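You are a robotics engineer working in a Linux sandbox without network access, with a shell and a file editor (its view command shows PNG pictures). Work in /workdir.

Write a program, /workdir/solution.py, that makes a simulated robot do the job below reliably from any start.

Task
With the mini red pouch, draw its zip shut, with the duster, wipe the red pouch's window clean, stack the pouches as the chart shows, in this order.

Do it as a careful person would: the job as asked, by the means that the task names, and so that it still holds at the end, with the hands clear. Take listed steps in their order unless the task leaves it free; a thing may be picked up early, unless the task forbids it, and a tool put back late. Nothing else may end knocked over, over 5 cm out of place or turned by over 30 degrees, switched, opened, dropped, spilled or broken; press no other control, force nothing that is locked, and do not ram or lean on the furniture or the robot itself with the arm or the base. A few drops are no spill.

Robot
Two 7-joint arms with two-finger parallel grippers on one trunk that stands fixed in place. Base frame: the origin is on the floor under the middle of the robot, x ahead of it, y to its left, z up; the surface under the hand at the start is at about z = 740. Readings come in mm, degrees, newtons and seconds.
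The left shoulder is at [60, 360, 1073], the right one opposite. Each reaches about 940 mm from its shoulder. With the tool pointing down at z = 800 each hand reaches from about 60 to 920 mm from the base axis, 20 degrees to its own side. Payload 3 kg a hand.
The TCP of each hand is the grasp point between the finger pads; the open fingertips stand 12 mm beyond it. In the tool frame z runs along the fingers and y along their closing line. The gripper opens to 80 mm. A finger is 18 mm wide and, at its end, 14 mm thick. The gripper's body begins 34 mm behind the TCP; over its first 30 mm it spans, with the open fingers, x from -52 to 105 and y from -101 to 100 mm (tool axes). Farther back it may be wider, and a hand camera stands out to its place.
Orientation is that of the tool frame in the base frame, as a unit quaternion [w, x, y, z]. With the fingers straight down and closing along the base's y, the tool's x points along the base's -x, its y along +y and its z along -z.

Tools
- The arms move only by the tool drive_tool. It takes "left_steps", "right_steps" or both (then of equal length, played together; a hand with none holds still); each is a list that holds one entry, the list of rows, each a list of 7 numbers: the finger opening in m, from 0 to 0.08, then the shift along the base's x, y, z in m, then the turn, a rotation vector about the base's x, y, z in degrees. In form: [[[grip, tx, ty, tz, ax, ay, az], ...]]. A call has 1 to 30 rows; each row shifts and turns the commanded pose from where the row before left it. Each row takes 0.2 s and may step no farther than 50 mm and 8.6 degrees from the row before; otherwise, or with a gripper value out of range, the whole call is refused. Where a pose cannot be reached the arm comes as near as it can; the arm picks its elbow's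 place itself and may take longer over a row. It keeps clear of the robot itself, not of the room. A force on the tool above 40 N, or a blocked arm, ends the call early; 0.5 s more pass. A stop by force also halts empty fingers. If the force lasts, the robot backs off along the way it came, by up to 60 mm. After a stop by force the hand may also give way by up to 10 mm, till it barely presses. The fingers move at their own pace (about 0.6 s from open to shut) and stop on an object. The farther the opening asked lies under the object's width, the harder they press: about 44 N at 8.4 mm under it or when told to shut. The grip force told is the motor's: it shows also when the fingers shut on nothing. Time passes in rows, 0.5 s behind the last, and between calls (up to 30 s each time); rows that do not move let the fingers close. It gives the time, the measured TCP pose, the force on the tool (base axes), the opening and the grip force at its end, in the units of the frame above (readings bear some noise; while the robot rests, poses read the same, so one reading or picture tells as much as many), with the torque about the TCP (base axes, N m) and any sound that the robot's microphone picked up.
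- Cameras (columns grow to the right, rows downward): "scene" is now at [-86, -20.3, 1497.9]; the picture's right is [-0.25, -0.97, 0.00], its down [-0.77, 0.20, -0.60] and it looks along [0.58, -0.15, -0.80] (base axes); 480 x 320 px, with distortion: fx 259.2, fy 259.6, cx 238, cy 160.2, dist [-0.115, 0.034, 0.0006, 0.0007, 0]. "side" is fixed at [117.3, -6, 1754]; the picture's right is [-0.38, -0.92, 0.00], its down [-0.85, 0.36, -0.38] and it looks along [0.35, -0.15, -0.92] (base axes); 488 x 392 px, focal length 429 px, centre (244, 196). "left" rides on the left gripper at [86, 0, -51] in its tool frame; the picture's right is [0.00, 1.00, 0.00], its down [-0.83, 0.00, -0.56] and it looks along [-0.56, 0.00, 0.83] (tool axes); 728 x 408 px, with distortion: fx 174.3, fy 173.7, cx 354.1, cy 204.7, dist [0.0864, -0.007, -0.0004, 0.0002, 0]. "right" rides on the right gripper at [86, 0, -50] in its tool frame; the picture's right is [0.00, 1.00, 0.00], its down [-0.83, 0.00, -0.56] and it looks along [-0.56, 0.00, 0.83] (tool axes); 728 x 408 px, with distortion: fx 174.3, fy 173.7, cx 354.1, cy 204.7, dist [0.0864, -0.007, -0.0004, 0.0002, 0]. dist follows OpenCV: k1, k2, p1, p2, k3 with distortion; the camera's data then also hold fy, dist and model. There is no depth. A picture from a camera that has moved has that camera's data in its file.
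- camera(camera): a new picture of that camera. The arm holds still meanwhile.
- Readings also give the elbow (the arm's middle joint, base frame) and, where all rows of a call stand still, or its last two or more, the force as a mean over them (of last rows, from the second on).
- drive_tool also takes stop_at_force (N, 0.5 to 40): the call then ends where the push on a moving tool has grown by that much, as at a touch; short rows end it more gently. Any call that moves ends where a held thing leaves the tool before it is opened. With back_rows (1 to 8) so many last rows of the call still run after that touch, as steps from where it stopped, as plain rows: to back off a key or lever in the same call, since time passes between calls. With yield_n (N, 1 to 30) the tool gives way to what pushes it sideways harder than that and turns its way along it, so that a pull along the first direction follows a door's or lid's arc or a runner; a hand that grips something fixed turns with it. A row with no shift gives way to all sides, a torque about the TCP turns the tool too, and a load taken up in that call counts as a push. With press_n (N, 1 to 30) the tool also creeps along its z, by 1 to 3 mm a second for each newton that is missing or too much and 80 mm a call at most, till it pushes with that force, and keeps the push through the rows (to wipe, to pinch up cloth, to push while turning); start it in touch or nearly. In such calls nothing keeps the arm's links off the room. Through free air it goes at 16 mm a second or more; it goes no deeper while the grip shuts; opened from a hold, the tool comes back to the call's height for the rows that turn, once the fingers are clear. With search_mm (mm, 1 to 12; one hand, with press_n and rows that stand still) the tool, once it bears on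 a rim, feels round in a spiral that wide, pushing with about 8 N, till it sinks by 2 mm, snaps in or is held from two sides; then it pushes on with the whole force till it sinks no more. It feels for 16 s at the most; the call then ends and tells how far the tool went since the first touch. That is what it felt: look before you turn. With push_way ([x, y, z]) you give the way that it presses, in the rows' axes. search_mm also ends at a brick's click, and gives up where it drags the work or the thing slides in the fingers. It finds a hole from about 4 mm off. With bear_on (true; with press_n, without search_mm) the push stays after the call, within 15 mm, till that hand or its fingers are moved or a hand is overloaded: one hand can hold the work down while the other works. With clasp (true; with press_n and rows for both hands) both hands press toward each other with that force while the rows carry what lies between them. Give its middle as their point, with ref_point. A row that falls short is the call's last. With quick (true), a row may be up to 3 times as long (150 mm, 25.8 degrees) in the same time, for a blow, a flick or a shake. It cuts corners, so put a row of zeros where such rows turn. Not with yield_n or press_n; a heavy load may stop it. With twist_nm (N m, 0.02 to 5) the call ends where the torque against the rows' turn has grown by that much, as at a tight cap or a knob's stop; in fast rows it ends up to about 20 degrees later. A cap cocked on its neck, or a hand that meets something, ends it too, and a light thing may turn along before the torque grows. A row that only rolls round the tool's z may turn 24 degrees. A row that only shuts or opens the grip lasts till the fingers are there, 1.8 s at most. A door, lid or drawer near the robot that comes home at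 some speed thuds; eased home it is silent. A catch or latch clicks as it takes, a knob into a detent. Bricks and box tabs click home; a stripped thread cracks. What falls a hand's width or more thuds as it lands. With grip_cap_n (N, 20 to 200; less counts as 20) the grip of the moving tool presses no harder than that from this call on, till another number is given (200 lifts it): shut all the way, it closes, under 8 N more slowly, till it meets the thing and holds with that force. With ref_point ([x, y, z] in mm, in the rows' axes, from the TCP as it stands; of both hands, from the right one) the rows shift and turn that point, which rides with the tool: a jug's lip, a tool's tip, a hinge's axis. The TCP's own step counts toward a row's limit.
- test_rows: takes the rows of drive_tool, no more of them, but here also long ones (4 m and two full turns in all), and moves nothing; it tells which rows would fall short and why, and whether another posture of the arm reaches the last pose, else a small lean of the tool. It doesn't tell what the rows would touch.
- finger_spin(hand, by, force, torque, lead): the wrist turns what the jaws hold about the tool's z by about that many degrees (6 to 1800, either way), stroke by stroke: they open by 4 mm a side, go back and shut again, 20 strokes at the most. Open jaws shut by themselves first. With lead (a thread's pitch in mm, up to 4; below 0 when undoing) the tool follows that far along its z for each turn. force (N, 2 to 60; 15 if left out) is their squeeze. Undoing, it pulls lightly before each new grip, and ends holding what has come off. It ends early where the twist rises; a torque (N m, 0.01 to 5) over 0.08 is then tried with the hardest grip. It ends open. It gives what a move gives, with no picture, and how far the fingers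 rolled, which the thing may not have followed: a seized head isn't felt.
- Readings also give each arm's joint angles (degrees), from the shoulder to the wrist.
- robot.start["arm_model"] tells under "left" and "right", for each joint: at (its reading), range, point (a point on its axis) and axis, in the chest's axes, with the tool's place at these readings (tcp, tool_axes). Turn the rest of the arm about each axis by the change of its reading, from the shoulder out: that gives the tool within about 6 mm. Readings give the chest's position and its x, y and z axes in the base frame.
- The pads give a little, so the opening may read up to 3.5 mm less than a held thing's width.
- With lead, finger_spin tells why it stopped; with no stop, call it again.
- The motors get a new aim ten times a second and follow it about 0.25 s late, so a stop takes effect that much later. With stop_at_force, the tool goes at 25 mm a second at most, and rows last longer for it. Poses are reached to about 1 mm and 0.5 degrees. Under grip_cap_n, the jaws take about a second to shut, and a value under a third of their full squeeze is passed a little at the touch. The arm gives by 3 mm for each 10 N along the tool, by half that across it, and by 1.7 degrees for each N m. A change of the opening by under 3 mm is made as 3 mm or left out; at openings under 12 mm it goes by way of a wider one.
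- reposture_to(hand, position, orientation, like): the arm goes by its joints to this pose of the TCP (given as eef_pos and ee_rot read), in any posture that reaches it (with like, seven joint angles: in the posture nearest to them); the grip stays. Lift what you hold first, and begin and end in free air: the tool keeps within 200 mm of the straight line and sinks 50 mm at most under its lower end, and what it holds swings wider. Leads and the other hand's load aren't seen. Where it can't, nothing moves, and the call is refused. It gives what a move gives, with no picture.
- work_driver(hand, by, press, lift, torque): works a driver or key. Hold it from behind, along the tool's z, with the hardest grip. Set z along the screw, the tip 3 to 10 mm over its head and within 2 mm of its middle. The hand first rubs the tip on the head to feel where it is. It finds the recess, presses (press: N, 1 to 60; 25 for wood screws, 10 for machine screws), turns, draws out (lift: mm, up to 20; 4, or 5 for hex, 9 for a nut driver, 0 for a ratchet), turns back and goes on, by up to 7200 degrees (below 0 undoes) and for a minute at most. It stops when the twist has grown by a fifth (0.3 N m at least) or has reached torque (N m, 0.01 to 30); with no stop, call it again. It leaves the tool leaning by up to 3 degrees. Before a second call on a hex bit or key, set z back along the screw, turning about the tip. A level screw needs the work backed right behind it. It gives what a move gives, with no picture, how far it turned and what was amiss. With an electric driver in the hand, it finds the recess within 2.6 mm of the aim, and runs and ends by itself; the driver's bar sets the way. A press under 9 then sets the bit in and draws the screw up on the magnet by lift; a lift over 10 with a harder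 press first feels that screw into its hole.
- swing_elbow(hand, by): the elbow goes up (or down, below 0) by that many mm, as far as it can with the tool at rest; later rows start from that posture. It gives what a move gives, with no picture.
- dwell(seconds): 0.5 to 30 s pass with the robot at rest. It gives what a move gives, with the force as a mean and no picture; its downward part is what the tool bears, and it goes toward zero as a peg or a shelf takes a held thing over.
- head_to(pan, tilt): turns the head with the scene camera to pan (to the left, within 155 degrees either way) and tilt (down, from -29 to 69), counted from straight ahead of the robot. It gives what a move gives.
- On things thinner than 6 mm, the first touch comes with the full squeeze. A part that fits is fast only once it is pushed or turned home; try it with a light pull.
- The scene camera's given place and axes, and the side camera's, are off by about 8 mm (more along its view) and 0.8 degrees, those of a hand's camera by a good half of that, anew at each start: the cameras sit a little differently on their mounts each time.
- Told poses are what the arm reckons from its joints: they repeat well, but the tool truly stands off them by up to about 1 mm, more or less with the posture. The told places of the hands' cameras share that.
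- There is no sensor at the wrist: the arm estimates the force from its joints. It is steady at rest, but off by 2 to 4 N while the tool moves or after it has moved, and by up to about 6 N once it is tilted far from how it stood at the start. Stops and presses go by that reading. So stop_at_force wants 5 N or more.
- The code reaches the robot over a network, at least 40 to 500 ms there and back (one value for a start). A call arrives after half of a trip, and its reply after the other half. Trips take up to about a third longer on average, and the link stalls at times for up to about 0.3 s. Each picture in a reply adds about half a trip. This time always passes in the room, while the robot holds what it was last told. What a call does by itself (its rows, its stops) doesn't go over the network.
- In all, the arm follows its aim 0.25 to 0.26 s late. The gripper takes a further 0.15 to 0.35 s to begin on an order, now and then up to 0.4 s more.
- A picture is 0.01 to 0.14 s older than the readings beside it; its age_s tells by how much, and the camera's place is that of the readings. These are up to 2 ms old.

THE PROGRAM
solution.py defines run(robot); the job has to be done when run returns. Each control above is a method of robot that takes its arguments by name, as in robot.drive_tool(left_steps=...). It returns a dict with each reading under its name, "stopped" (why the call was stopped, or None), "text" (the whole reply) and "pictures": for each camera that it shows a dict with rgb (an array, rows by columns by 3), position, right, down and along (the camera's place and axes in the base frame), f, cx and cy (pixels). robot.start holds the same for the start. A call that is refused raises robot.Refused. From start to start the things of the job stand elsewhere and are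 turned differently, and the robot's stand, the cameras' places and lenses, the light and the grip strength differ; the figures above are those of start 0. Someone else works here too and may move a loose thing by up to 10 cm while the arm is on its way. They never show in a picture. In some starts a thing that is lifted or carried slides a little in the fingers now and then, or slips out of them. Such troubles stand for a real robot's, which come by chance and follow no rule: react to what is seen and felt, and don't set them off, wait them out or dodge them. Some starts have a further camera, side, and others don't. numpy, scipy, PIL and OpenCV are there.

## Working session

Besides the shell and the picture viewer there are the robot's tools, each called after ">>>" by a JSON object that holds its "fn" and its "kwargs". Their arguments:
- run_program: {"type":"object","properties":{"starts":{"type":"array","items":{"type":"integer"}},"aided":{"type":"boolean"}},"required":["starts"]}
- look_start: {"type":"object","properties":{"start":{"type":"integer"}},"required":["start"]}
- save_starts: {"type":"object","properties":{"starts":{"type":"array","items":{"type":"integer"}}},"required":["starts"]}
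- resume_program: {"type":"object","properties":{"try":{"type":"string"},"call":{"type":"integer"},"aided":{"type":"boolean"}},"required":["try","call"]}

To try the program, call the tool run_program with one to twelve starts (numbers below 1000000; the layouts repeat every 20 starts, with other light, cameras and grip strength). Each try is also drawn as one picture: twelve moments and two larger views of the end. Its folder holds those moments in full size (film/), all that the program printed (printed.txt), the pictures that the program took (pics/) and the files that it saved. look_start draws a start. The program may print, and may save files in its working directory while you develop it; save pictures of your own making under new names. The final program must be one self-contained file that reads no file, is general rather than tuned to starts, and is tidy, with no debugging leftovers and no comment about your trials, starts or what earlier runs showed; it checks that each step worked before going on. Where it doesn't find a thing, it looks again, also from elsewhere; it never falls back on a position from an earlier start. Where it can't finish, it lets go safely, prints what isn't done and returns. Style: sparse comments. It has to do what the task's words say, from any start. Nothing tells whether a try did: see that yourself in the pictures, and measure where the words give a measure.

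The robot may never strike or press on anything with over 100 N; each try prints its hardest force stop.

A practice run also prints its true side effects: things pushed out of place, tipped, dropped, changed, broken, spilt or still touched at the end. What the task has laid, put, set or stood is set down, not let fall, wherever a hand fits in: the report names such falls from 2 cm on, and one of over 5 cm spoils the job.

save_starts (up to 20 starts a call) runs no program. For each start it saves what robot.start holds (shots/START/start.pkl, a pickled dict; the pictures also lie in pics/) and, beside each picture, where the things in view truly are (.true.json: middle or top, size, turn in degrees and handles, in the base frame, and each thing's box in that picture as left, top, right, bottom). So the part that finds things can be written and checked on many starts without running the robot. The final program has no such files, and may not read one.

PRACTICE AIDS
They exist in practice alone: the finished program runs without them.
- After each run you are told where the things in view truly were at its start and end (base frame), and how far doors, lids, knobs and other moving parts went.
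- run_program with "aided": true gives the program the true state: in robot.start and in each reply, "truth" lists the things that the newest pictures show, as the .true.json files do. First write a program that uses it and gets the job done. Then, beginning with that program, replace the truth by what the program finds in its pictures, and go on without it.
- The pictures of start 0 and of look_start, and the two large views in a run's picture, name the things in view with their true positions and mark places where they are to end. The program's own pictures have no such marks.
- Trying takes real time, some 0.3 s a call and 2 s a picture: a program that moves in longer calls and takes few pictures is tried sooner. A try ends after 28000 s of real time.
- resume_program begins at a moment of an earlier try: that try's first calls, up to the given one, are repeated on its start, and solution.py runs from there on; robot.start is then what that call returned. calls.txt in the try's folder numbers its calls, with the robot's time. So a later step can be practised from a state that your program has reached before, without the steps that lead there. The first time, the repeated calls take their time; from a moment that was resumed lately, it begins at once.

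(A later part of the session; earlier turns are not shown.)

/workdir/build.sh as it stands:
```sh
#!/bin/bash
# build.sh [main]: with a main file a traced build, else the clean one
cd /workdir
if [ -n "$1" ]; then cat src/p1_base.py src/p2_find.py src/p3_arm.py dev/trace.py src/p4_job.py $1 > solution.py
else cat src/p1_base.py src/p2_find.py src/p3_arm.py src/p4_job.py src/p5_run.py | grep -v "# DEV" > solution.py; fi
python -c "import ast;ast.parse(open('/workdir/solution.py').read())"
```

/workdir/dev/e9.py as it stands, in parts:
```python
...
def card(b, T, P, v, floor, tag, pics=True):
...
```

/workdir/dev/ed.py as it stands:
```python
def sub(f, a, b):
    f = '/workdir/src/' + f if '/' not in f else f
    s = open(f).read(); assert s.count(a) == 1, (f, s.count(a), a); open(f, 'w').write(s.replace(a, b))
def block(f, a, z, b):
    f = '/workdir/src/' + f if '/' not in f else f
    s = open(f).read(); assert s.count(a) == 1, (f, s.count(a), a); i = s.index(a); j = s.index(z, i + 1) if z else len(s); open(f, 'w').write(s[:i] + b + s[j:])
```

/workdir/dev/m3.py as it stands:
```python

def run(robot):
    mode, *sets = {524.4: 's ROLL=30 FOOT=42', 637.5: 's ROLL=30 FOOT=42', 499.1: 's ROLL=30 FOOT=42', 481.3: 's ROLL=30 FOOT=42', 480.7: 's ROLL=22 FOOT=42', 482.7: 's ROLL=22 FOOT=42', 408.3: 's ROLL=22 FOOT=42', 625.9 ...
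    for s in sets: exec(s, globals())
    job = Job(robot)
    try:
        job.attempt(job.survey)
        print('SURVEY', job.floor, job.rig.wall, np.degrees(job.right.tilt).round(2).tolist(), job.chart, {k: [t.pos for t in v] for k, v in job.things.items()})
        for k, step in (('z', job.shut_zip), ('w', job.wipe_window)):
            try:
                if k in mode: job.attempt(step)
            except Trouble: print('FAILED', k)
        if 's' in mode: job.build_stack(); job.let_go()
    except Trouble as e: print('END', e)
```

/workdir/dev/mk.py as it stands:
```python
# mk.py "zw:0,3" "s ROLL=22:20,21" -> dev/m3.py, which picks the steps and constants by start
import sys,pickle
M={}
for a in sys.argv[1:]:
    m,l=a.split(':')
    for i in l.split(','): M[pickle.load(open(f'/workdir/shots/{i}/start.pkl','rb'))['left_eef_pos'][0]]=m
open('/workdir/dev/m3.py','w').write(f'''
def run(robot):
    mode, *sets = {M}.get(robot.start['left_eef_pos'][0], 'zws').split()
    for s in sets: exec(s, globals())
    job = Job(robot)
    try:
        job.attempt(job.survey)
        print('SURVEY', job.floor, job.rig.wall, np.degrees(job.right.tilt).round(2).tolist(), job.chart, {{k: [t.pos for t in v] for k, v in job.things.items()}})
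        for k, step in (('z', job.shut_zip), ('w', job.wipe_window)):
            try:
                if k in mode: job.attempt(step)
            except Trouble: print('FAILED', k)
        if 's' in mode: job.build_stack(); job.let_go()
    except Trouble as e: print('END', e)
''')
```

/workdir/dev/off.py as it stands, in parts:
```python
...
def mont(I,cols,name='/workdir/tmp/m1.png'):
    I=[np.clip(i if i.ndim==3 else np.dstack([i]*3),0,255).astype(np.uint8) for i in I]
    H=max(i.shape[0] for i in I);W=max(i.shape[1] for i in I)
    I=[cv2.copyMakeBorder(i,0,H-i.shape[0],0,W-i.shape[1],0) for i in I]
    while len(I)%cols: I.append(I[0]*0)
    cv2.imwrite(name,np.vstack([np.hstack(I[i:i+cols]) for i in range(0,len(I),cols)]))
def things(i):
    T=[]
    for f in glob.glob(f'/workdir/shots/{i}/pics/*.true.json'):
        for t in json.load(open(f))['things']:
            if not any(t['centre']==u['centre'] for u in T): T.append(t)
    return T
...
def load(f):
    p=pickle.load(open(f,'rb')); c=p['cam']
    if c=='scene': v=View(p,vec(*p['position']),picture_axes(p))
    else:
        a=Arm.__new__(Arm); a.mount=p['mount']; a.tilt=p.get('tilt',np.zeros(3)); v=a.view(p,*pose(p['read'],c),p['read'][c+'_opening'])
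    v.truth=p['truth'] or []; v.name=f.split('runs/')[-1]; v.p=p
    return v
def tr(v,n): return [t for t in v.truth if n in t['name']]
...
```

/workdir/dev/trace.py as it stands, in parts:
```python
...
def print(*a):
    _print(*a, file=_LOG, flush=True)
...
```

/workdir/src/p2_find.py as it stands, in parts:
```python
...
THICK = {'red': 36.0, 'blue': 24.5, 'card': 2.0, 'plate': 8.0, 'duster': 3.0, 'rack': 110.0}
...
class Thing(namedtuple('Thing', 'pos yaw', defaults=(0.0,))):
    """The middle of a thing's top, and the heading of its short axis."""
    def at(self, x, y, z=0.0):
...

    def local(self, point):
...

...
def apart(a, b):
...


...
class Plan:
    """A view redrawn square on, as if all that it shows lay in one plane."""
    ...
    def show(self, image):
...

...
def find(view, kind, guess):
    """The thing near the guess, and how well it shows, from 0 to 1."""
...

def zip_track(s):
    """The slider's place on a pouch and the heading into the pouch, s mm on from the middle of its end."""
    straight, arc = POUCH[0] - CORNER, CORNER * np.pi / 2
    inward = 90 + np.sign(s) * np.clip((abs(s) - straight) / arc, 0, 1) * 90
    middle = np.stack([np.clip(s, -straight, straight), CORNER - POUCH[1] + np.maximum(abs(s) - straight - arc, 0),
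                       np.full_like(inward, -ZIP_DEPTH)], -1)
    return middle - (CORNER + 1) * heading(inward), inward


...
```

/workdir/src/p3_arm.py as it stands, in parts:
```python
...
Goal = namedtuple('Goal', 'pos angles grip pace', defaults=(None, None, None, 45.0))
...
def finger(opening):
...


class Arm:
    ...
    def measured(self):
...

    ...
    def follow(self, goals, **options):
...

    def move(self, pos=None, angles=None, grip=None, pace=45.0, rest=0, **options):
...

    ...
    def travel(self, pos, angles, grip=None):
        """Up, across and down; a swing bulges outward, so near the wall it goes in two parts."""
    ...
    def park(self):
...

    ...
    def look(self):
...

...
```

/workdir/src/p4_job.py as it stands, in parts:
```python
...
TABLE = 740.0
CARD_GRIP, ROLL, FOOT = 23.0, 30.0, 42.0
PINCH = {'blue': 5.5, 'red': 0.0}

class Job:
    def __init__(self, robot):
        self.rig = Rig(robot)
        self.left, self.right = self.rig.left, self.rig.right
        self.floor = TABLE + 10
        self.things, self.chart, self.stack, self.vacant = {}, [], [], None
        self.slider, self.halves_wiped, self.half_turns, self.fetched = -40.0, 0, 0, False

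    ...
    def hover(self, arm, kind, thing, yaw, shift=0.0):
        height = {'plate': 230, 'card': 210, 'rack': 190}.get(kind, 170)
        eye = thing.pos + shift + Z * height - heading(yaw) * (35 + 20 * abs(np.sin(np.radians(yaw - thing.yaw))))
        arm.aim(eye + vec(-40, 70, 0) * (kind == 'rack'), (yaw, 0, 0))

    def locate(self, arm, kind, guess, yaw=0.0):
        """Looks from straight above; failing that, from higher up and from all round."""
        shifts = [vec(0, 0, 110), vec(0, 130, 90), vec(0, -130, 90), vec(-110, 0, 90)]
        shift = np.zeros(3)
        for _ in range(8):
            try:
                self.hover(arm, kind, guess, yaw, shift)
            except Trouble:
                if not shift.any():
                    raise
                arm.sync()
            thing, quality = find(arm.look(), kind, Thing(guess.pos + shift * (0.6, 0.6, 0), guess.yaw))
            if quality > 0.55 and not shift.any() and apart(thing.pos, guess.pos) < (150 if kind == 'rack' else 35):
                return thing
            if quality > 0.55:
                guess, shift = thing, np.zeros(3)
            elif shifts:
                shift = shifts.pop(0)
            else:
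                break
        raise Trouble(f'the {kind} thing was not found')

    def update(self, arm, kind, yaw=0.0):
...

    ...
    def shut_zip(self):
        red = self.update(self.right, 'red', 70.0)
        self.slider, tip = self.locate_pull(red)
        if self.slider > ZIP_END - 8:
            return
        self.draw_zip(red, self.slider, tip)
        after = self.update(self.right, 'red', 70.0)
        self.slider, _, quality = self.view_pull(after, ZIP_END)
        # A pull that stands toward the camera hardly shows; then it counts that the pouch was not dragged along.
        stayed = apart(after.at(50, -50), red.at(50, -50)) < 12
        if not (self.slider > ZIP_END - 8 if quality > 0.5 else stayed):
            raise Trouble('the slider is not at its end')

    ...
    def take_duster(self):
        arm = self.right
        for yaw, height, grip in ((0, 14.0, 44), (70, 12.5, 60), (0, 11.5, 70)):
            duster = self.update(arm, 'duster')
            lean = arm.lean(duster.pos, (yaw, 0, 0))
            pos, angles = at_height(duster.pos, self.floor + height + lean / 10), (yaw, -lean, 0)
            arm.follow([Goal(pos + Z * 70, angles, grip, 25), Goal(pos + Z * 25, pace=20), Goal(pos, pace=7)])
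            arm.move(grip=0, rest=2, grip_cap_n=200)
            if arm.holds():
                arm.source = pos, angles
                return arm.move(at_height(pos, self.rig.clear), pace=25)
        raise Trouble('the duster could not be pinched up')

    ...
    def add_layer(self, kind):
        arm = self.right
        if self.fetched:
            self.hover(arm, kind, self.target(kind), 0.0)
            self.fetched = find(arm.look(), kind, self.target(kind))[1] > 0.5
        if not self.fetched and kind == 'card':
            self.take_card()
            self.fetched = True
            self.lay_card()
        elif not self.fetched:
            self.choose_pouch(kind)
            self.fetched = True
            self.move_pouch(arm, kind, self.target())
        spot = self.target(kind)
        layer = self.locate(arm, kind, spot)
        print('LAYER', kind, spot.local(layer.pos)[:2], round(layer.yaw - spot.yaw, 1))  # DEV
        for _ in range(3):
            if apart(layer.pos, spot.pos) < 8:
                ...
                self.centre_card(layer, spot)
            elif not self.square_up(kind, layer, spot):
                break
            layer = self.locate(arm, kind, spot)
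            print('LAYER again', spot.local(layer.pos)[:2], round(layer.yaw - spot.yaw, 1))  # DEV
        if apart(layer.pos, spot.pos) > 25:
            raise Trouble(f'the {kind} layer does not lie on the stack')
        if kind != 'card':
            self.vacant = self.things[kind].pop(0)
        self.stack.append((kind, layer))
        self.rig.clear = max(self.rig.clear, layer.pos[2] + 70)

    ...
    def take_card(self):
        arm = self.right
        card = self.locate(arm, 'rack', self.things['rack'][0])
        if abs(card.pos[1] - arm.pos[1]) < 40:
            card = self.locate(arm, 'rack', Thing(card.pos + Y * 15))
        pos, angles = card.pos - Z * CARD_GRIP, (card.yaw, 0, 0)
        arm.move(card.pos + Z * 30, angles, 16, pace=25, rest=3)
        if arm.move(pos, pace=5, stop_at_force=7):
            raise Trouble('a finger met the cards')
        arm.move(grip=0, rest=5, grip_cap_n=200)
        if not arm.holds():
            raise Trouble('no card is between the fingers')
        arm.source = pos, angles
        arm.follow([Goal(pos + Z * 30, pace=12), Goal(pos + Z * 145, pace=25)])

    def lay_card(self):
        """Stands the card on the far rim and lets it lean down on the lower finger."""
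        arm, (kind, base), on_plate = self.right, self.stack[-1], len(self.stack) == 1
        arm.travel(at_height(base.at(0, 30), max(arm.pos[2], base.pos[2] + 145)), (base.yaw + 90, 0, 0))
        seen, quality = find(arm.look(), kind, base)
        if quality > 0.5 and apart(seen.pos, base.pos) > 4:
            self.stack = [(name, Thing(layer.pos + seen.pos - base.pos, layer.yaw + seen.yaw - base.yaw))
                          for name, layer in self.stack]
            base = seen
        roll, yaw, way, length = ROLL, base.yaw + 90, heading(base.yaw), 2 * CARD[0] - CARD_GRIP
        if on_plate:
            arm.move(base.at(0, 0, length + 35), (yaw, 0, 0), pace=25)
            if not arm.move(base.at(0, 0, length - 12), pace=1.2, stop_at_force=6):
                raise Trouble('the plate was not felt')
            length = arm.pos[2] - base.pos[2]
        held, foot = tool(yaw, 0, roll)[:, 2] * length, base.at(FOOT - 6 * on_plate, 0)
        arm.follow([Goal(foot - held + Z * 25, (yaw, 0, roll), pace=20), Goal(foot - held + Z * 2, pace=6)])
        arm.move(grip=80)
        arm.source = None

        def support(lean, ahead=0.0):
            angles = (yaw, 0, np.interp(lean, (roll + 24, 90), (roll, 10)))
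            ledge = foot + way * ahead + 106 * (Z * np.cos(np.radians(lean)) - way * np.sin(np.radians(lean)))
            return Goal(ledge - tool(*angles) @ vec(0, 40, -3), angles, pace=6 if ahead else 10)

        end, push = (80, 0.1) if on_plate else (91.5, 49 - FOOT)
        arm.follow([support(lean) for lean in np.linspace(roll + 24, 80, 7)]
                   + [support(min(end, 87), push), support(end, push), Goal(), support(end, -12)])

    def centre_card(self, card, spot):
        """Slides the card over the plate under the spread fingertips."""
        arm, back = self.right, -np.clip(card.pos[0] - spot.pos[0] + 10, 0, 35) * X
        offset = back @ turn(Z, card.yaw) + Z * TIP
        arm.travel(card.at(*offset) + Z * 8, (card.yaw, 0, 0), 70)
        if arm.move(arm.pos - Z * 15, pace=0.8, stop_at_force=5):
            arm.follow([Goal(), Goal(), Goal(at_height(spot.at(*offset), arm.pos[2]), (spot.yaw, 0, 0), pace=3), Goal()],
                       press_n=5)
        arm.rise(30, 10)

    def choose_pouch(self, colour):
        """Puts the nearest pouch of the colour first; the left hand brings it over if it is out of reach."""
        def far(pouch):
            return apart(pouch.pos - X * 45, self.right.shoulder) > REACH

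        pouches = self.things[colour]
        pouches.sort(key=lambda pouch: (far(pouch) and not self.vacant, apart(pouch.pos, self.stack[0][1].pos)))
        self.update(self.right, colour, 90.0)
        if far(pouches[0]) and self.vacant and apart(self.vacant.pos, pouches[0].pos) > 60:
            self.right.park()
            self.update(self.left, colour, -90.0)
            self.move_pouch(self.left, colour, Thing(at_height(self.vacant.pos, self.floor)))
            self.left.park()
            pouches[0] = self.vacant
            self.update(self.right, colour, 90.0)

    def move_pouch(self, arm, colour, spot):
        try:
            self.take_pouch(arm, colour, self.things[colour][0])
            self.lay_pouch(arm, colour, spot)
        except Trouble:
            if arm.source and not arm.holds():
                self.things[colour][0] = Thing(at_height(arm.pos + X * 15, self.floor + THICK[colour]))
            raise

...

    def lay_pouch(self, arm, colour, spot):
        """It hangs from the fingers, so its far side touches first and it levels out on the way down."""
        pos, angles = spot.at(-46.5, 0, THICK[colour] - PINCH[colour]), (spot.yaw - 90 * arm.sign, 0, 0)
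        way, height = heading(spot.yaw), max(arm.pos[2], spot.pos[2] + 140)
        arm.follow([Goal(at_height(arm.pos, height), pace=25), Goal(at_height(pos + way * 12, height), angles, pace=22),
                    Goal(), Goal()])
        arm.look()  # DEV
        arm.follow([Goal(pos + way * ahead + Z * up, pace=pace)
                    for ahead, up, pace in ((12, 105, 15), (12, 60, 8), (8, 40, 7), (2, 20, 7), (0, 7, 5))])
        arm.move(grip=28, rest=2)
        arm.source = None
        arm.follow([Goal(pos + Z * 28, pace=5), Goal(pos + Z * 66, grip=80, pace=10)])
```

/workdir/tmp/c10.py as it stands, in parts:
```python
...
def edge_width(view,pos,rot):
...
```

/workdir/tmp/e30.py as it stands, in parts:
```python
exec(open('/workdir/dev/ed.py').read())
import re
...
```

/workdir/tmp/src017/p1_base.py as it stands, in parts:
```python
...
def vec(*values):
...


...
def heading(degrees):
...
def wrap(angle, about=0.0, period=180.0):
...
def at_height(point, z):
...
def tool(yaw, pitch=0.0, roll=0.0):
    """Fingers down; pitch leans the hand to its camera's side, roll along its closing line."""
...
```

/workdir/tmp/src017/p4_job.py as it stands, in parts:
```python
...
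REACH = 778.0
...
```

View /workdir/tmp/m1.png

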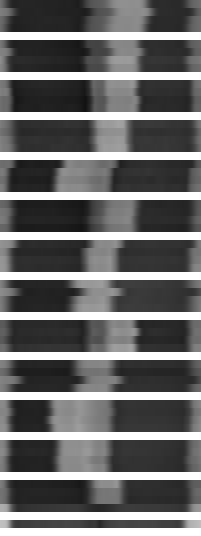

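```bash
cd /workdir && cat > tmp/e31.py <<'E'
exec(open('/workdir/dev/ed.py').read())
sub('p2_find.py','def zip_track(s):','''def edge_width(view, pos, rot):
    """How wide a held card's top edge shows against the black pads; it narrows if the card slides."""
    plan = Plan(view, pos - rot[:, 2] * 3, (5, 8), 0.1, rot.T)
    profile = plan.show(view.rgb).mean(axis=(0, 2))
    return plan.cell * np.sum(profile - profile.min() > max(0.3 * np.ptp(profile), 0.5 * profile.min()))


def zip_track(s):''')
sub('p4_job.py','vec(-40, 70, 0)','vec(-40, 105, 0)')
sub('p4_job.py','(150 if kind == \'rack\' else 35)','(170 if kind == \'rack\' else 35)')
sub('p4_job.py',"card = self.locate(arm, 'rack', Thing(card.pos + Y * 15))","card = self.locate(arm, 'rack', Thing(card.pos - Y * 20))")
sub('p4_job.py',"CARD_GRIP, ROLL, FOOT = 23.0, 30.0, 42.0\n","CARD_HANG = 87.0\nSLID = 0  # DEV\n")
sub('p4_job.py',"card.pos - Z * CARD_GRIP, (card.yaw, 0, 0)","at_height(card.pos, self.floor + CARD_HANG), (card.yaw, 0, 0)")
sub('p4_job.py','''        arm.source = pos, angles
        arm.follow([Goal(pos + Z * 30, pace=12), Goal(pos + Z * 145, pace=25)])
''','''        arm.source, width = (pos, angles), edge_width(arm.look(), *arm.measured())
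        if SLID: arm.move(grip=12, rest=2); arm.move(pos + Z * SLID * (len(self.stack) + 1) / 8, pace=5); arm.move(grip=0, rest=5)  # DEV
        arm.follow([Goal(pos + Z * 30, pace=12), Goal(pos + Z * 145, pace=25)])
        return width

    def bring_card(self, width):
        """Over the stack, checks that the card has not slid and that the stack has not been moved."""
        arm, (kind, top) = self.right, self.stack[-1]
        for _ in range(3):
            arm.travel(at_height(top.at(0, 30), max(arm.pos[2], top.pos[2] + 145)), (top.yaw + 90, 0, 0))
            view = arm.look()
            print('LAYER width', round(width, 1), round(edge_width(view, *arm.measured()), 1))  # DEV
            firm = top if kind == 'plate' else self.vacant()
            if edge_width(view, *arm.measured()) > 0.85 * width or not firm or self.regrip_card(firm) < 4:
                break
        seen, quality = find(view, kind, top)
        if quality > 0.5 and apart(seen.pos, top.pos) > 20:
            self.stack = [(name, Thing(seen.at(*top.local(layer.pos)), layer.yaw + seen.yaw - top.yaw))
                          for name, layer in self.stack]
        elif quality > 0.5:
            self.stack[-1] = kind, seen

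    def regrip_card(self, spot):
        """Stands the card on a firm spot and grips it anew; tells how far it had slid."""
        arm, (*_, height), angles = self.right, self.right.pos, (wrap(spot.yaw, -10) + 90, 0, 0)
        arm.follow([Goal(at_height(spot.pos, height), angles, pace=25), Goal(spot.pos + Z * (CARD_HANG + 38), pace=20)])
        arm.move(spot.pos + Z * (CARD_HANG - 8), pace=1.2, stop_at_force=7)
        slid = arm.pos[2] - spot.pos[2] - CARD_HANG
        if slid >= 4:
            arm.move(grip=12, rest=2)
            arm.move(spot.pos + Z * CARD_HANG, pace=5)
            arm.move(grip=0, rest=5)
        arm.move(at_height(spot.pos, height), pace=25)
        return slid
''')
block('p4_job.py','    def lay_card(','    def centre_card(','''    def lay_card(self):
        """Stands the card on the far rim and lets it lean down on the lower finger."""
        arm, (kind, top), roll = self.right, self.stack[-1], 30.0
        yaw, way, foot = top.yaw + 90, heading(top.yaw), top.at(36 if kind == 'plate' else 44, 0)
        pos = foot - tool(yaw, 0, roll)[:, 2] * CARD_HANG
        arm.follow([Goal(at_height(pos, arm.pos[2]), pace=25), Goal(pos + Z * 25, (yaw, 0, roll), pace=20),
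                    Goal(pos + Z * 2, pace=6)])
        arm.move(grip=80)
        arm.source = None

        def support(lean, ahead=0.0):
            angles = (yaw, 0, np.interp(lean, (54, 90), (roll, 10)))
            ledge = foot + way * ahead + 106 * (Z * np.cos(np.radians(lean)) - way * np.sin(np.radians(lean)))
            return Goal(ledge - tool(*angles) @ vec(0, 40, -3), angles, pace=6 if ahead else 10)

        flat = 80 if kind == 'plate' else 91.5
        arm.follow([support(lean) for lean in np.linspace(54, 80, 7)]
                   + [support(min(flat, 87), 5), support(flat, 5), Goal(), support(flat, -12)])

''')
sub('p4_job.py','''            self.take_card()
            self.fetched = True
            self.lay_card()''','''            self.fetched = True
            self.bring_card(self.take_card())
            self.lay_card()''')
sub('p4_job.py','''            self.vacant = self.things[kind].pop(0)''','''            self.things[kind].pop(0)''')
sub('p4_job.py',"self.things, self.chart, self.stack, self.vacant = {}, [], [], None","self.things, self.chart, self.stack, self.lifted = {}, [], [], []")
block('p4_job.py','    def choose_pouch(','    def move_pouch(','''    def vacant(self):
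        """A bare place on the board where a pouch has lain."""
        others = [self.stack[0][1], *self.things['blue'], *self.things['red']]
        return next((Thing(at_height(pos, self.floor), yaw) for pos, yaw in self.lifted
                     if all(apart(pos, other.pos) > 135 for other in others)), None)

    def choose_pouch(self, colour):
        """Puts the nearest pouch of the colour first; the left hand brings it over if it is out of reach."""
        def far(pouch):
            return apart(pouch.pos - X * 45, self.right.shoulder) > REACH

        pouches, vacant = self.things[colour], self.vacant()
        pouches.sort(key=lambda pouch: (far(pouch) and not vacant, apart(pouch.pos, self.stack[0][1].pos)))
        if far(self.update(self.right, colour, 90.0)) and vacant:
            self.right.park()
            self.update(self.left, colour, -90.0)
            self.move_pouch(self.left, colour, vacant)
            pouches[0] = Thing(vacant.pos + Z * THICK[colour])
            self.left.park()
            self.update(self.right, colour, 90.0)

''')
sub('p4_job.py','''        arm.source = pos, angles
        way = heading(pouch.yaw)
''','''        arm.source, way = (pos, angles), heading(pouch.yaw)
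        self.lifted.append(pouch)
''')
block('p4_job.py','    def lay_pouch(',None,'''    def lay_pouch(self, arm, colour, spot):
        """It hangs from the fingers, so its far side touches first and the hand swings down about that."""
        pos, angles = spot.at(-46.5, 0, THICK[colour] - PINCH[colour]), (spot.yaw - 90 * arm.sign, 0, 0)
        height = max(arm.pos[2], spot.pos[2] + 140)
        arm.follow([Goal(at_height(arm.pos, height), pace=25), Goal(at_height(spot.pos, height), angles, pace=22),
                    Goal(), Goal(), Goal(spot.at(3, 0, 120), pace=15)])
        arm.look()  # DEV
        arm.follow([Goal(spot.at(x, 0, z), pace=8) for x, z in ((3, 100), (-16, 89), (-31, 74), (-40, 58))]
                   + [Goal(pos + Z * 7, pace=6)])
        arm.move(grip=28, rest=2)
        arm.source = None
        arm.follow([Goal(pos + Z * 28, pace=5), Goal(pos + Z * 66, grip=80, pace=10)])
''')
sub('p4_job.py','''        red = self.update(self.right, 'red', 70.0)
        self.slider, tip''','''        self.update(self.right, 'plate')
        red = self.update(self.right, 'red', 70.0)
        self.slider, tip''')
E
python tmp/e31.py && python dev/mk.py "s SLID=20:33,34" && ./build.sh dev/m3.py && python dev/mock.py 0 | grep -E 'mock time|Error|line |END|FAILED'; cat > tmp/c11.py <<'E'
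exec(open('/workdir/dev/off.py').read())
I=[]
for f in sorted(glob.glob('runs/022_start2[013]/*lay_pouch*.pkl')):
    v=load(f); t=tr(v,'plate')
    if t:
        g=Thing(vec(*t[0]['centre'][:2],757),wrap(t[0]['yaw']+90)); p,q=find(v,'plate',g); print(f[5:20],p.pos-g.pos,round(q,2))
    I.append(v.rgb[:,160:560,::-1])
mont(I[:8],4)
E
python tmp/c11.py
```

```text
mock time 498.9999999999875 pictures 48
022_start20/055 [-0.75  3.5   0.  ] 0.5
022_start20/090 [0.75 3.5  0.  ] 0.25
022_start20/124 [-151.12  144.38    0.  ] 0.22
022_start20/159 [-44.62 -24.25   0.  ] 0.18
022_start21/047 [-3.    1.12  0.  ] 0.5
022_start21/085 [12.38  3.    0.  ] 0.19
022_start21/122 [-38.12  -0.75   0.  ] 0.28
022_start21/159 [-25.38   0.38   0.  ] 0.25
022_start23/045 [0.   0.38 0.  ] 0.54
022_start23/080 [0.38 0.38 0.  ] 0.31
022_start23/116 [0.38 0.   0.  ] 0.29
022_start23/151 [ 0.75 -0.75  0.  ] 0.27
```

View /workdir/tmp/m1.png

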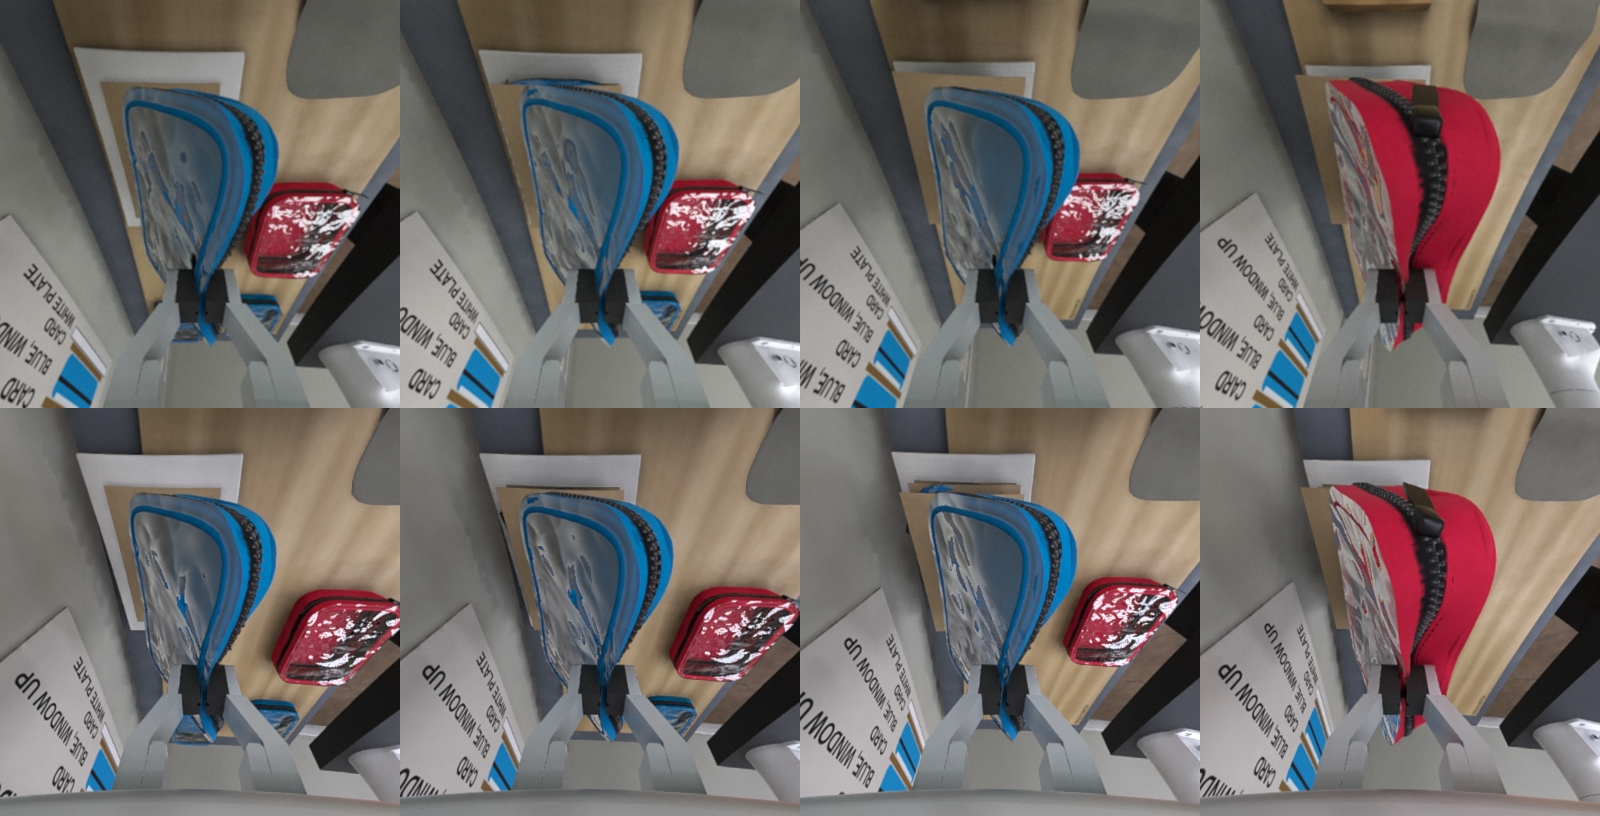

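```bash
cd /workdir && python - <<'E'
exec(open('/workdir/dev/ed.py').read())
sub('p4_job.py','''        arm.look()  # DEV
        arm.follow([Goal(spot.at(x, 0, z)''','''        arm.follow([Goal(spot.at(x, 0, z)''')
E
./build.sh dev/m3.py
```

```text
(no output)
```

>>> {"fn": "run_program", "kwargs": {"starts": [30,33,34,35,36,37,38,39,40,41], "aided": true}}

```text
start 30: the program ran to its end; ended at 591 s after 269 calls; force stops 0; side effects: none; picture: runs/023_start30/film.png
truly, at the start (base frame, mm): mini red pouch middle [517.0, -92.0, 768.0]; duster middle [520.0, -320.0, 751.0], its own corners [[569.0, -372.0, 750.0], [570.0, -267.0, 750.0], [471.0, -268.0, 750.0], [470.0, -372.0, 750.0]], 100% lying open; packing card middle [675.0, -343.0, 804.0], turned 0.0 degrees; packing card middle [675.0, -379.0, 804.0], turned 0.0 degrees; packing card middle [675.0, -415.0, 804.0], turned 0.0 degrees; packing card middle [675.0, -451.0, 804.0], turned 0.0 degrees; mini blue pouch middle [530.0, 178.0, 761.0]; mini blue pouch middle [695.0, 203.0, 761.0]; mini blue pouch middle [695.0, 16.0, 761.0]; white stacking plate middle [690.0, -195.0, 753.0], turned -90.0 degrees; pouch batch board middle [605.0, -90.0, 755.0], turned -90.0 degrees
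truly, at the end (base frame, mm): mini red pouch middle [685.0, -192.0, 856.0]; duster middle [528.0, -310.0, 760.0], its own corners [[570.0, -341.0, 757.0], [573.0, -296.0, 754.0], [497.0, -308.0, 755.0], [494.0, -345.0, 750.0]], 46% lying open; packing card middle [691.0, -190.0, 836.0], turned 91.0 degrees; packing card middle [693.0, -188.0, 783.0], turned 92.0 degrees; packing card middle [688.0, -192.0, 758.0], turned 90.0 degrees; packing card middle [694.0, -188.0, 810.0], turned 91.0 degrees; mini blue pouch middle [692.0, -190.0, 823.0]; mini blue pouch middle [694.0, -193.0, 797.0]; mini blue pouch middle [695.0, -198.0, 770.0]; white stacking plate middle [690.0, -195.0, 753.0], turned -90.0 degrees
truly, parts that move: door lever turns from 0 (shut) to 40 (open) degrees: -0 at the start, -0 to -0 on the way, -0 at the end

start 33: the program ran to its end; ended at 380 s after 200 calls; force stops 1, the hardest at 40 N; side effects: none; picture: runs/023_start33/film.png
truly, at the start (base frame, mm): mini red pouch middle [467.0, -142.0, 768.0]; duster middle [470.0, -370.0, 751.0], its own corners [[519.0, -422.0, 750.0], [520.0, -317.0, 750.0], [421.0, -318.0, 750.0], [420.0, -422.0, 750.0]], 100% lying open; packing card middle [625.0, -393.0, 804.0], turned 0.0 degrees; packing card middle [625.0, -429.0, 804.0], turned 0.0 degrees; packing card middle [625.0, -465.0, 804.0], turned 0.0 degrees; packing card middle [625.0, -501.0, 804.0], turned 0.0 degrees; mini blue pouch middle [480.0, 128.0, 761.0]; mini blue pouch middle [645.0, 153.0, 761.0]; mini blue pouch middle [645.0, -34.0, 761.0]; white stacking plate middle [640.0, -245.0, 753.0], turned -90.0 degrees; pouch batch board middle [555.0, -140.0, 755.0], turned -90.0 degrees
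truly, at the end (base frame, mm): mini red pouch middle [637.0, -247.0, 856.0]; duster middle [470.0, -370.0, 751.0], its own corners [[519.0, -422.0, 750.0], [520.0, -317.0, 750.0], [421.0, -318.0, 750.0], [420.0, -422.0, 750.0]], 100% lying open; packing card middle [638.0, -245.0, 835.0], turned 89.0 degrees; packing card middle [639.0, -242.0, 784.0], turned 91.0 degrees; packing card middle [648.0, -242.0, 758.0], turned 89.0 degrees; packing card middle [638.0, -243.0, 809.0], turned 89.0 degrees; mini blue pouch middle [638.0, -245.0, 822.0]; mini blue pouch middle [639.0, -244.0, 797.0]; mini blue pouch middle [648.0, -244.0, 771.0]; white stacking plate middle [641.0, -245.0, 753.0], turned -90.0 degrees; door lever middle [822.0, 512.0, 1021.0], turned to -0.0 degrees (shut 0.0, open 40.0)
truly, parts that move: door lever turns from 0 (shut) to 40 (open) degrees: -0 at the start, -0 to -0 on the way, -0 at the end
@5 survey: stopped (left hand): the force on the tool passed its limit at 40 N (the readings are from after the s

start 34: the program ran to its end; ended at 387 s after 203 calls; force stops 0; side effects: none; picture: runs/023_start34/film.png
truly, at the start (base frame, mm): mini red pouch middle [417.0, -142.0, 768.0]; duster middle [420.0, -370.0, 751.0], its own corners [[469.0, -422.0, 750.0], [470.0, -317.0, 750.0], [371.0, -318.0, 750.0], [370.0, -422.0, 750.0]], 100% lying open; packing card middle [575.0, -394.0, 804.0], turned 0.0 degrees; packing card middle [575.0, -430.0, 804.0], turned 0.0 degrees; packing card middle [575.0, -466.0, 804.0], turned 0.0 degrees; packing card middle [575.0, -502.0, 804.0], turned 0.0 degrees; mini blue pouch middle [430.0, 128.0, 761.0]; mini blue pouch middle [595.0, 153.0, 761.0]; mini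 blue pouch middle [595.0, -34.0, 761.0]; white stacking plate middle [590.0, -245.0, 753.0], turned -90.0 degrees; pouch batch board middle [505.0, -140.0, 755.0], turned -90.0 degrees
truly, at the end (base frame, mm): mini red pouch middle [587.0, -248.0, 854.0]; duster middle [420.0, -370.0, 751.0], its own corners [[469.0, -422.0, 750.0], [470.0, -317.0, 750.0], [371.0, -318.0, 750.0], [370.0, -422.0, 750.0]], 100% lying open; packing card middle [590.0, -246.0, 834.0], turned 90.0 degrees; packing card middle [590.0, -242.0, 758.0], turned 89.0 degrees; packing card middle [589.0, -245.0, 808.0], turned 89.0 degrees; packing card middle [594.0, -240.0, 782.0], turned 89.0 degrees; mini blue pouch middle [592.0, -247.0, 821.0]; mini blue pouch middle [589.0, -246.0, 795.0]; mini blue pouch middle [596.0, -244.0, 771.0]; white stacking plate middle [590.0, -245.0, 753.0], turned -90.0 degrees; door lever middle [772.0, 512.0, 1021.0], turned to -0.0 degrees (shut 0.0, open 40.0); door middle [772.0, 800.0, 999.0], turned to 0.0 degrees (shut 0.0, open 100.0)
truly, parts that move: door lever turns from 0 (shut) to 40 (open) degrees: -0 at the start, -0 to -0 on the way, -0 at the end; door turns from 0 (shut) to 100 (open) degrees: 0 at the start, 0 to 0 on the way, 0 at the end

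start 35: the program ran to its end; ended at 606 s after 258 calls; force stops 0; side effects: none; picture: runs/023_start35/film.png
truly, at the start (base frame, mm): mini red pouch middle [417.0, -42.0, 768.0]; duster middle [420.0, -270.0, 751.0], its own corners [[469.0, -322.0, 750.0], [470.0, -218.0, 750.0], [371.0, -218.0, 750.0], [370.0, -322.0, 750.0]], 100% lying open; packing card middle [575.0, -294.0, 804.0], turned 0.0 degrees; packing card middle [575.0, -330.0, 804.0], turned 0.0 degrees; packing card middle [575.0, -366.0, 804.0], turned 0.0 degrees; packing card middle [575.0, -402.0, 804.0], turned 0.0 degrees; mini blue pouch middle [430.0, 228.0, 761.0]; mini blue pouch middle [595.0, 253.0, 761.0]; mini blue pouch middle [595.0, 66.0, 761.0]; white stacking plate middle [590.0, -145.0, 753.0], turned -90.0 degrees; pouch batch board middle [505.0, -40.0, 755.0], turned -90.0 degrees
truly, at the end (base frame, mm): mini red pouch middle [584.0, -141.0, 856.0]; duster middle [422.0, -261.0, 757.0], its own corners [[465.0, -303.0, 750.0], [473.0, -239.0, 750.0], [380.0, -238.0, 754.0], [388.0, -273.0, 750.0]], 63% lying open; packing card middle [591.0, -137.0, 835.0], turned 86.0 degrees; packing card middle [590.0, -144.0, 758.0], turned 90.0 degrees; packing card middle [593.0, -141.0, 810.0], turned 90.0 degrees; packing card middle [593.0, -143.0, 785.0], turned 91.0 degrees; mini blue pouch middle [591.0, -139.0, 823.0]; mini blue pouch middle [592.0, -144.0, 798.0]; mini blue pouch middle [596.0, -148.0, 772.0]; white stacking plate middle [590.0, -145.0, 753.0], turned -90.0 degrees; door lever middle [772.0, 611.0, 1021.0], turned to -0.0 degrees (shut 0.0, open 40.0)
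truly, parts that move: door lever turns from 0 (shut) to 40 (open) degrees: -0 at the start, -0 to -0 on the way, -0 at the end

start 36: the program ran to its end; ended at 580 s after 267 calls; force stops 0; side effects: none; picture: runs/023_start36/film.png
truly, at the start (base frame, mm): mini red pouch middle [517.0, -42.0, 768.0]; duster middle [520.0, -270.0, 751.0], its own corners [[569.0, -322.0, 750.0], [570.0, -217.0, 750.0], [471.0, -218.0, 750.0], [470.0, -322.0, 750.0]], 100% lying open; packing card middle [675.0, -293.0, 804.0], turned 0.0 degrees; packing card middle [675.0, -329.0, 804.0], turned 0.0 degrees; packing card middle [675.0, -365.0, 804.0], turned 0.0 degrees; packing card middle [675.0, -401.0, 804.0], turned 0.0 degrees; mini blue pouch middle [530.0, 228.0, 761.0]; mini blue pouch middle [695.0, 253.0, 761.0]; mini blue pouch middle [695.0, 66.0, 761.0]; white stacking plate middle [690.0, -145.0, 753.0], turned -90.0 degrees; pouch batch board middle [605.0, -40.0, 755.0], turned -90.0 degrees
truly, at the end (base frame, mm): mini red pouch middle [687.0, -142.0, 855.0]; duster middle [520.0, -259.0, 755.0], its own corners [[563.0, -304.0, 750.0], [562.0, -223.0, 750.0], [509.0, -217.0, 751.0], [465.0, -294.0, 750.0]], 73% lying open; packing card middle [688.0, -141.0, 834.0], turned 90.0 degrees; packing card middle [698.0, -140.0, 783.0], turned 90.0 degrees; packing card middle [689.0, -142.0, 758.0], turned 90.0 degrees; packing card middle [696.0, -141.0, 808.0], turned 90.0 degrees; mini blue pouch middle [693.0, -143.0, 821.0]; mini blue pouch middle [698.0, -144.0, 796.0]; mini blue pouch middle [697.0, -141.0, 771.0]; white stacking plate middle [690.0, -145.0, 753.0], turned -90.0 degrees
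truly, parts that move: door lever turns from 0 (shut) to 40 (open) degrees: -0 at the start, -0 to -0 on the way, -0 at the end

start 37: the program ran to its end; ended at 549 s after 267 calls; force stops 0; side effects: none; picture: runs/023_start37/film.png
truly, at the start (base frame, mm): mini red pouch middle [417.0, -42.0, 768.0]; duster middle [420.0, -270.0, 751.0], its own corners [[469.0, -322.0, 750.0], [470.0, -217.0, 750.0], [371.0, -218.0, 750.0], [370.0, -322.0, 750.0]], 100% lying open; packing card middle [575.0, -294.0, 804.0], turned 0.0 degrees; packing card middle [575.0, -330.0, 804.0], turned 0.0 degrees; packing card middle [575.0, -366.0, 804.0], turned 0.0 degrees; packing card middle [575.0, -402.0, 804.0], turned 0.0 degrees; mini blue pouch middle [430.0, 228.0, 761.0]; mini blue pouch middle [595.0, 253.0, 761.0]; mini blue pouch middle [595.0, 66.0, 761.0]; white stacking plate middle [590.0, -145.0, 753.0], turned -90.0 degrees; pouch batch board middle [505.0, -40.0, 755.0], turned -90.0 degrees
truly, at the end (base frame, mm): mini red pouch middle [585.0, -142.0, 853.0]; duster middle [415.0, -275.0, 757.0], its own corners [[460.0, -316.0, 750.0], [458.0, -259.0, 750.0], [372.0, -234.0, 750.0], [391.0, -313.0, 755.0]], 65% lying open; packing card middle [589.0, -144.0, 833.0], turned 90.0 degrees; packing card middle [595.0, -143.0, 782.0], turned 90.0 degrees; packing card middle [596.0, -144.0, 758.0], turned 91.0 degrees; packing card middle [596.0, -144.0, 807.0], turned 91.0 degrees; mini blue pouch middle [591.0, -143.0, 821.0]; mini blue pouch middle [596.0, -144.0, 795.0]; mini blue pouch middle [598.0, -145.0, 771.0]; white stacking plate middle [590.0, -145.0, 753.0], turned -90.0 degrees; door lever middle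 [772.0, 612.0, 1021.0], turned to -0.0 degrees (shut 0.0, open 40.0)
truly, parts that move: door lever turns from 0 (shut) to 40 (open) degrees: -0 at the start, -0 to -0 on the way, -0 at the end

start 38: the program ran to its end; ended at 571 s after 280 calls; force stops 0; side effects: none; picture: runs/023_start38/film.png
truly, at the start (base frame, mm): mini red pouch middle [517.0, -42.0, 768.0]; duster middle [520.0, -270.0, 751.0], its own corners [[569.0, -322.0, 750.0], [570.0, -217.0, 750.0], [471.0, -218.0, 750.0], [470.0, -322.0, 750.0]], 100% lying open; packing card middle [675.0, -293.0, 804.0], turned 0.0 degrees; packing card middle [675.0, -329.0, 804.0], turned 0.0 degrees; packing card middle [675.0, -365.0, 804.0], turned 0.0 degrees; packing card middle [675.0, -401.0, 804.0], turned 0.0 degrees; mini blue pouch middle [530.0, 228.0, 761.0]; mini blue pouch middle [695.0, 253.0, 761.0]; mini blue pouch middle [695.0, 66.0, 761.0]; white stacking plate middle [690.0, -145.0, 753.0], turned -90.0 degrees; pouch batch board middle [605.0, -40.0, 755.0], turned -90.0 degrees
truly, at the end (base frame, mm): mini red pouch middle [686.0, -140.0, 854.0]; duster middle [527.0, -258.0, 757.0], its own corners [[568.0, -302.0, 750.0], [578.0, -222.0, 767.0], [502.0, -227.0, 775.0], [470.0, -296.0, 750.0]], 72% lying open; packing card middle [695.0, -139.0, 834.0], turned 85.0 degrees; packing card middle [697.0, -144.0, 783.0], turned 90.0 degrees; packing card middle [692.0, -142.0, 758.0], turned 90.0 degrees; packing card middle [698.0, -142.0, 808.0], turned 86.0 degrees; mini blue pouch middle [695.0, -141.0, 821.0]; mini blue pouch middle [697.0, -144.0, 796.0]; mini blue pouch middle [695.0, -145.0, 771.0]; white stacking plate middle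 [690.0, -145.0, 753.0], turned -90.0 degrees
truly, parts that move: door lever turns from 0 (shut) to 40 (open) degrees: -0 at the start, -0 to -0 on the way, -0 at the end

start 39: the program ran to its end; ended at 671 s after 280 calls; force stops 0; side effects: none; picture: runs/023_start39/film.png
truly, at the start (base frame, mm): mini red pouch middle [517.0, -42.0, 768.0]; duster middle [520.0, -270.0, 751.0], its own corners [[569.0, -322.0, 750.0], [570.0, -217.0, 750.0], [471.0, -218.0, 750.0], [470.0, -322.0, 750.0]], 100% lying open; packing card middle [675.0, -293.0, 804.0], turned 0.0 degrees; packing card middle [675.0, -329.0, 804.0], turned 0.0 degrees; packing card middle [675.0, -365.0, 804.0], turned 0.0 degrees; packing card middle [675.0, -401.0, 804.0], turned 0.0 degrees; mini blue pouch middle [530.0, 228.0, 761.0]; mini blue pouch middle [695.0, 253.0, 761.0]; mini blue pouch middle [695.0, 66.0, 761.0]; white stacking plate middle [690.0, -145.0, 753.0], turned -90.0 degrees; pouch batch board middle [605.0, -40.0, 755.0], turned -90.0 degrees
truly, at the end (base frame, mm): mini red pouch middle [684.0, -141.0, 855.0]; duster middle [525.0, -277.0, 759.0], its own corners [[573.0, -283.0, 753.0], [574.0, -256.0, 750.0], [486.0, -254.0, 761.0], [499.0, -319.0, 750.0]], 52% lying open; packing card middle [696.0, -135.0, 834.0], turned 83.0 degrees; packing card middle [693.0, -141.0, 783.0], turned 90.0 degrees; packing card middle [689.0, -144.0, 758.0], turned 90.0 degrees; packing card middle [693.0, -141.0, 809.0], turned 89.0 degrees; mini blue pouch middle [695.0, -137.0, 822.0]; mini blue pouch middle [691.0, -146.0, 797.0]; mini blue pouch middle [695.0, -151.0, 771.0]; white stacking plate middle [691.0, -144.0, 753.0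], turned -90.0 degrees
truly, parts that move: door lever turns from 0 (shut) to 40 (open) degrees: -0 at the start, -0 to -0 on the way, -0 at the end

start 40: the program ran to its end; ended at 672 s after 270 calls; force stops 0; side effects: none; picture: runs/023_start40/film.png
truly, at the start (base frame, mm): mini red pouch middle [367.0, -142.0, 768.0]; duster middle [370.0, -370.0, 751.0], its own corners [[419.0, -422.0, 750.0], [420.0, -317.0, 750.0], [321.0, -318.0, 750.0], [320.0, -422.0, 750.0]], 100% lying open; packing card middle [525.0, -394.0, 804.0], turned 0.0 degrees; packing card middle [525.0, -430.0, 804.0], turned 0.0 degrees; packing card middle [525.0, -466.0, 804.0], turned 0.0 degrees; packing card middle [525.0, -502.0, 804.0], turned 0.0 degrees; mini blue pouch middle [380.0, 128.0, 761.0]; mini blue pouch middle [545.0, 153.0, 761.0]; mini blue pouch middle [545.0, -34.0, 761.0]; white stacking plate middle [540.0, -245.0, 753.0], turned -90.0 degrees; pouch batch board middle [455.0, -140.0, 755.0], turned -90.0 degrees
truly, at the end (base frame, mm): mini red pouch middle [536.0, -244.0, 855.0]; duster middle [371.0, -375.0, 760.0], its own corners [[411.0, -413.0, 762.0], [414.0, -344.0, 750.0], [346.0, -392.0, 753.0], [335.0, -401.0, 750.0]], 47% lying open; packing card middle [540.0, -243.0, 834.0], turned 90.0 degrees; packing card middle [544.0, -241.0, 809.0], turned 90.0 degrees; packing card middle [543.0, -240.0, 783.0], turned 89.0 degrees; packing card middle [541.0, -241.0, 758.0], turned 90.0 degrees; mini blue pouch middle [540.0, -244.0, 822.0]; mini blue pouch middle [545.0, -245.0, 797.0]; mini blue pouch middle [546.0, -244.0, 771.0]; white stacking plate middle [540.0, -245.0, 753.0], turned -90.0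 degrees; door lever middle [722.0, 512.0, 1021.0], turned to -0.0 degrees (shut 0.0, open 40.0); door middle [722.0, 800.0, 999.0], turned to 0.0 degrees (shut 0.0, open 100.0)
truly, parts that move: door lever turns from 0 (shut) to 40 (open) degrees: -0 at the start, -0 to -0 on the way, -0 at the end; door turns from 0 (shut) to 100 (open) degrees: 0 at the start, 0 to 0 on the way, 0 at the end

start 41: the program ran to its end; ended at 592 s after 267 calls; force stops 0; side effects: none; picture: runs/023_start41/film.png
truly, at the start (base frame, mm): mini red pouch middle [417.0, -92.0, 768.0]; duster middle [420.0, -320.0, 751.0], its own corners [[469.0, -372.0, 750.0], [470.0, -267.0, 750.0], [371.0, -268.0, 750.0], [370.0, -372.0, 750.0]], 100% lying open; packing card middle [575.0, -344.0, 804.0], turned 0.0 degrees; packing card middle [575.0, -380.0, 804.0], turned 0.0 degrees; packing card middle [575.0, -416.0, 804.0], turned 0.0 degrees; packing card middle [575.0, -452.0, 804.0], turned 0.0 degrees; mini blue pouch middle [430.0, 178.0, 761.0]; mini blue pouch middle [595.0, 203.0, 761.0]; mini blue pouch middle [595.0, 16.0, 761.0]; white stacking plate middle [646.0, -189.0, 753.0], turned 94.0 degrees; pouch batch board middle [505.0, -90.0, 755.0], turned -90.0 degrees
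truly, at the end (base frame, mm): mini red pouch middle [640.0, -184.0, 854.0]; duster middle [430.0, -342.0, 756.0], its own corners [[478.0, -349.0, 751.0], [479.0, -337.0, 750.0], [433.0, -327.0, 750.0], [387.0, -376.0, 750.0]], 51% lying open; packing card middle [648.0, -184.0, 833.0], turned 94.0 degrees; packing card middle [645.0, -187.0, 782.0], turned 94.0 degrees; packing card middle [644.0, -184.0, 808.0], turned 94.0 degrees; packing card middle [645.0, -185.0, 758.0], turned 94.0 degrees; mini blue pouch middle [647.0, -186.0, 821.0]; mini blue pouch middle [644.0, -188.0, 795.0]; mini blue pouch middle [647.0, -188.0, 771.0]; white stacking plate middle [647.0, -189.0, 753.0], turned 94.0 degrees; door lever middle [772.0, 562.0, 1021.0], turned to -0.0 degrees (shut 0.0, open 40.0); door middle [772.0, 850.0, 999.0], turned to 0.0 degrees (shut 0.0, open 100.0)
truly, parts that move: door lever turns from 0 (shut) to 40 (open) degrees: -0 at the start, -0 to -0 on the way, -0 at the end; door turns from 0 (shut) to 100 (open) degrees: 0 at the start, 0 to 0 on the way, 0 at the end
```

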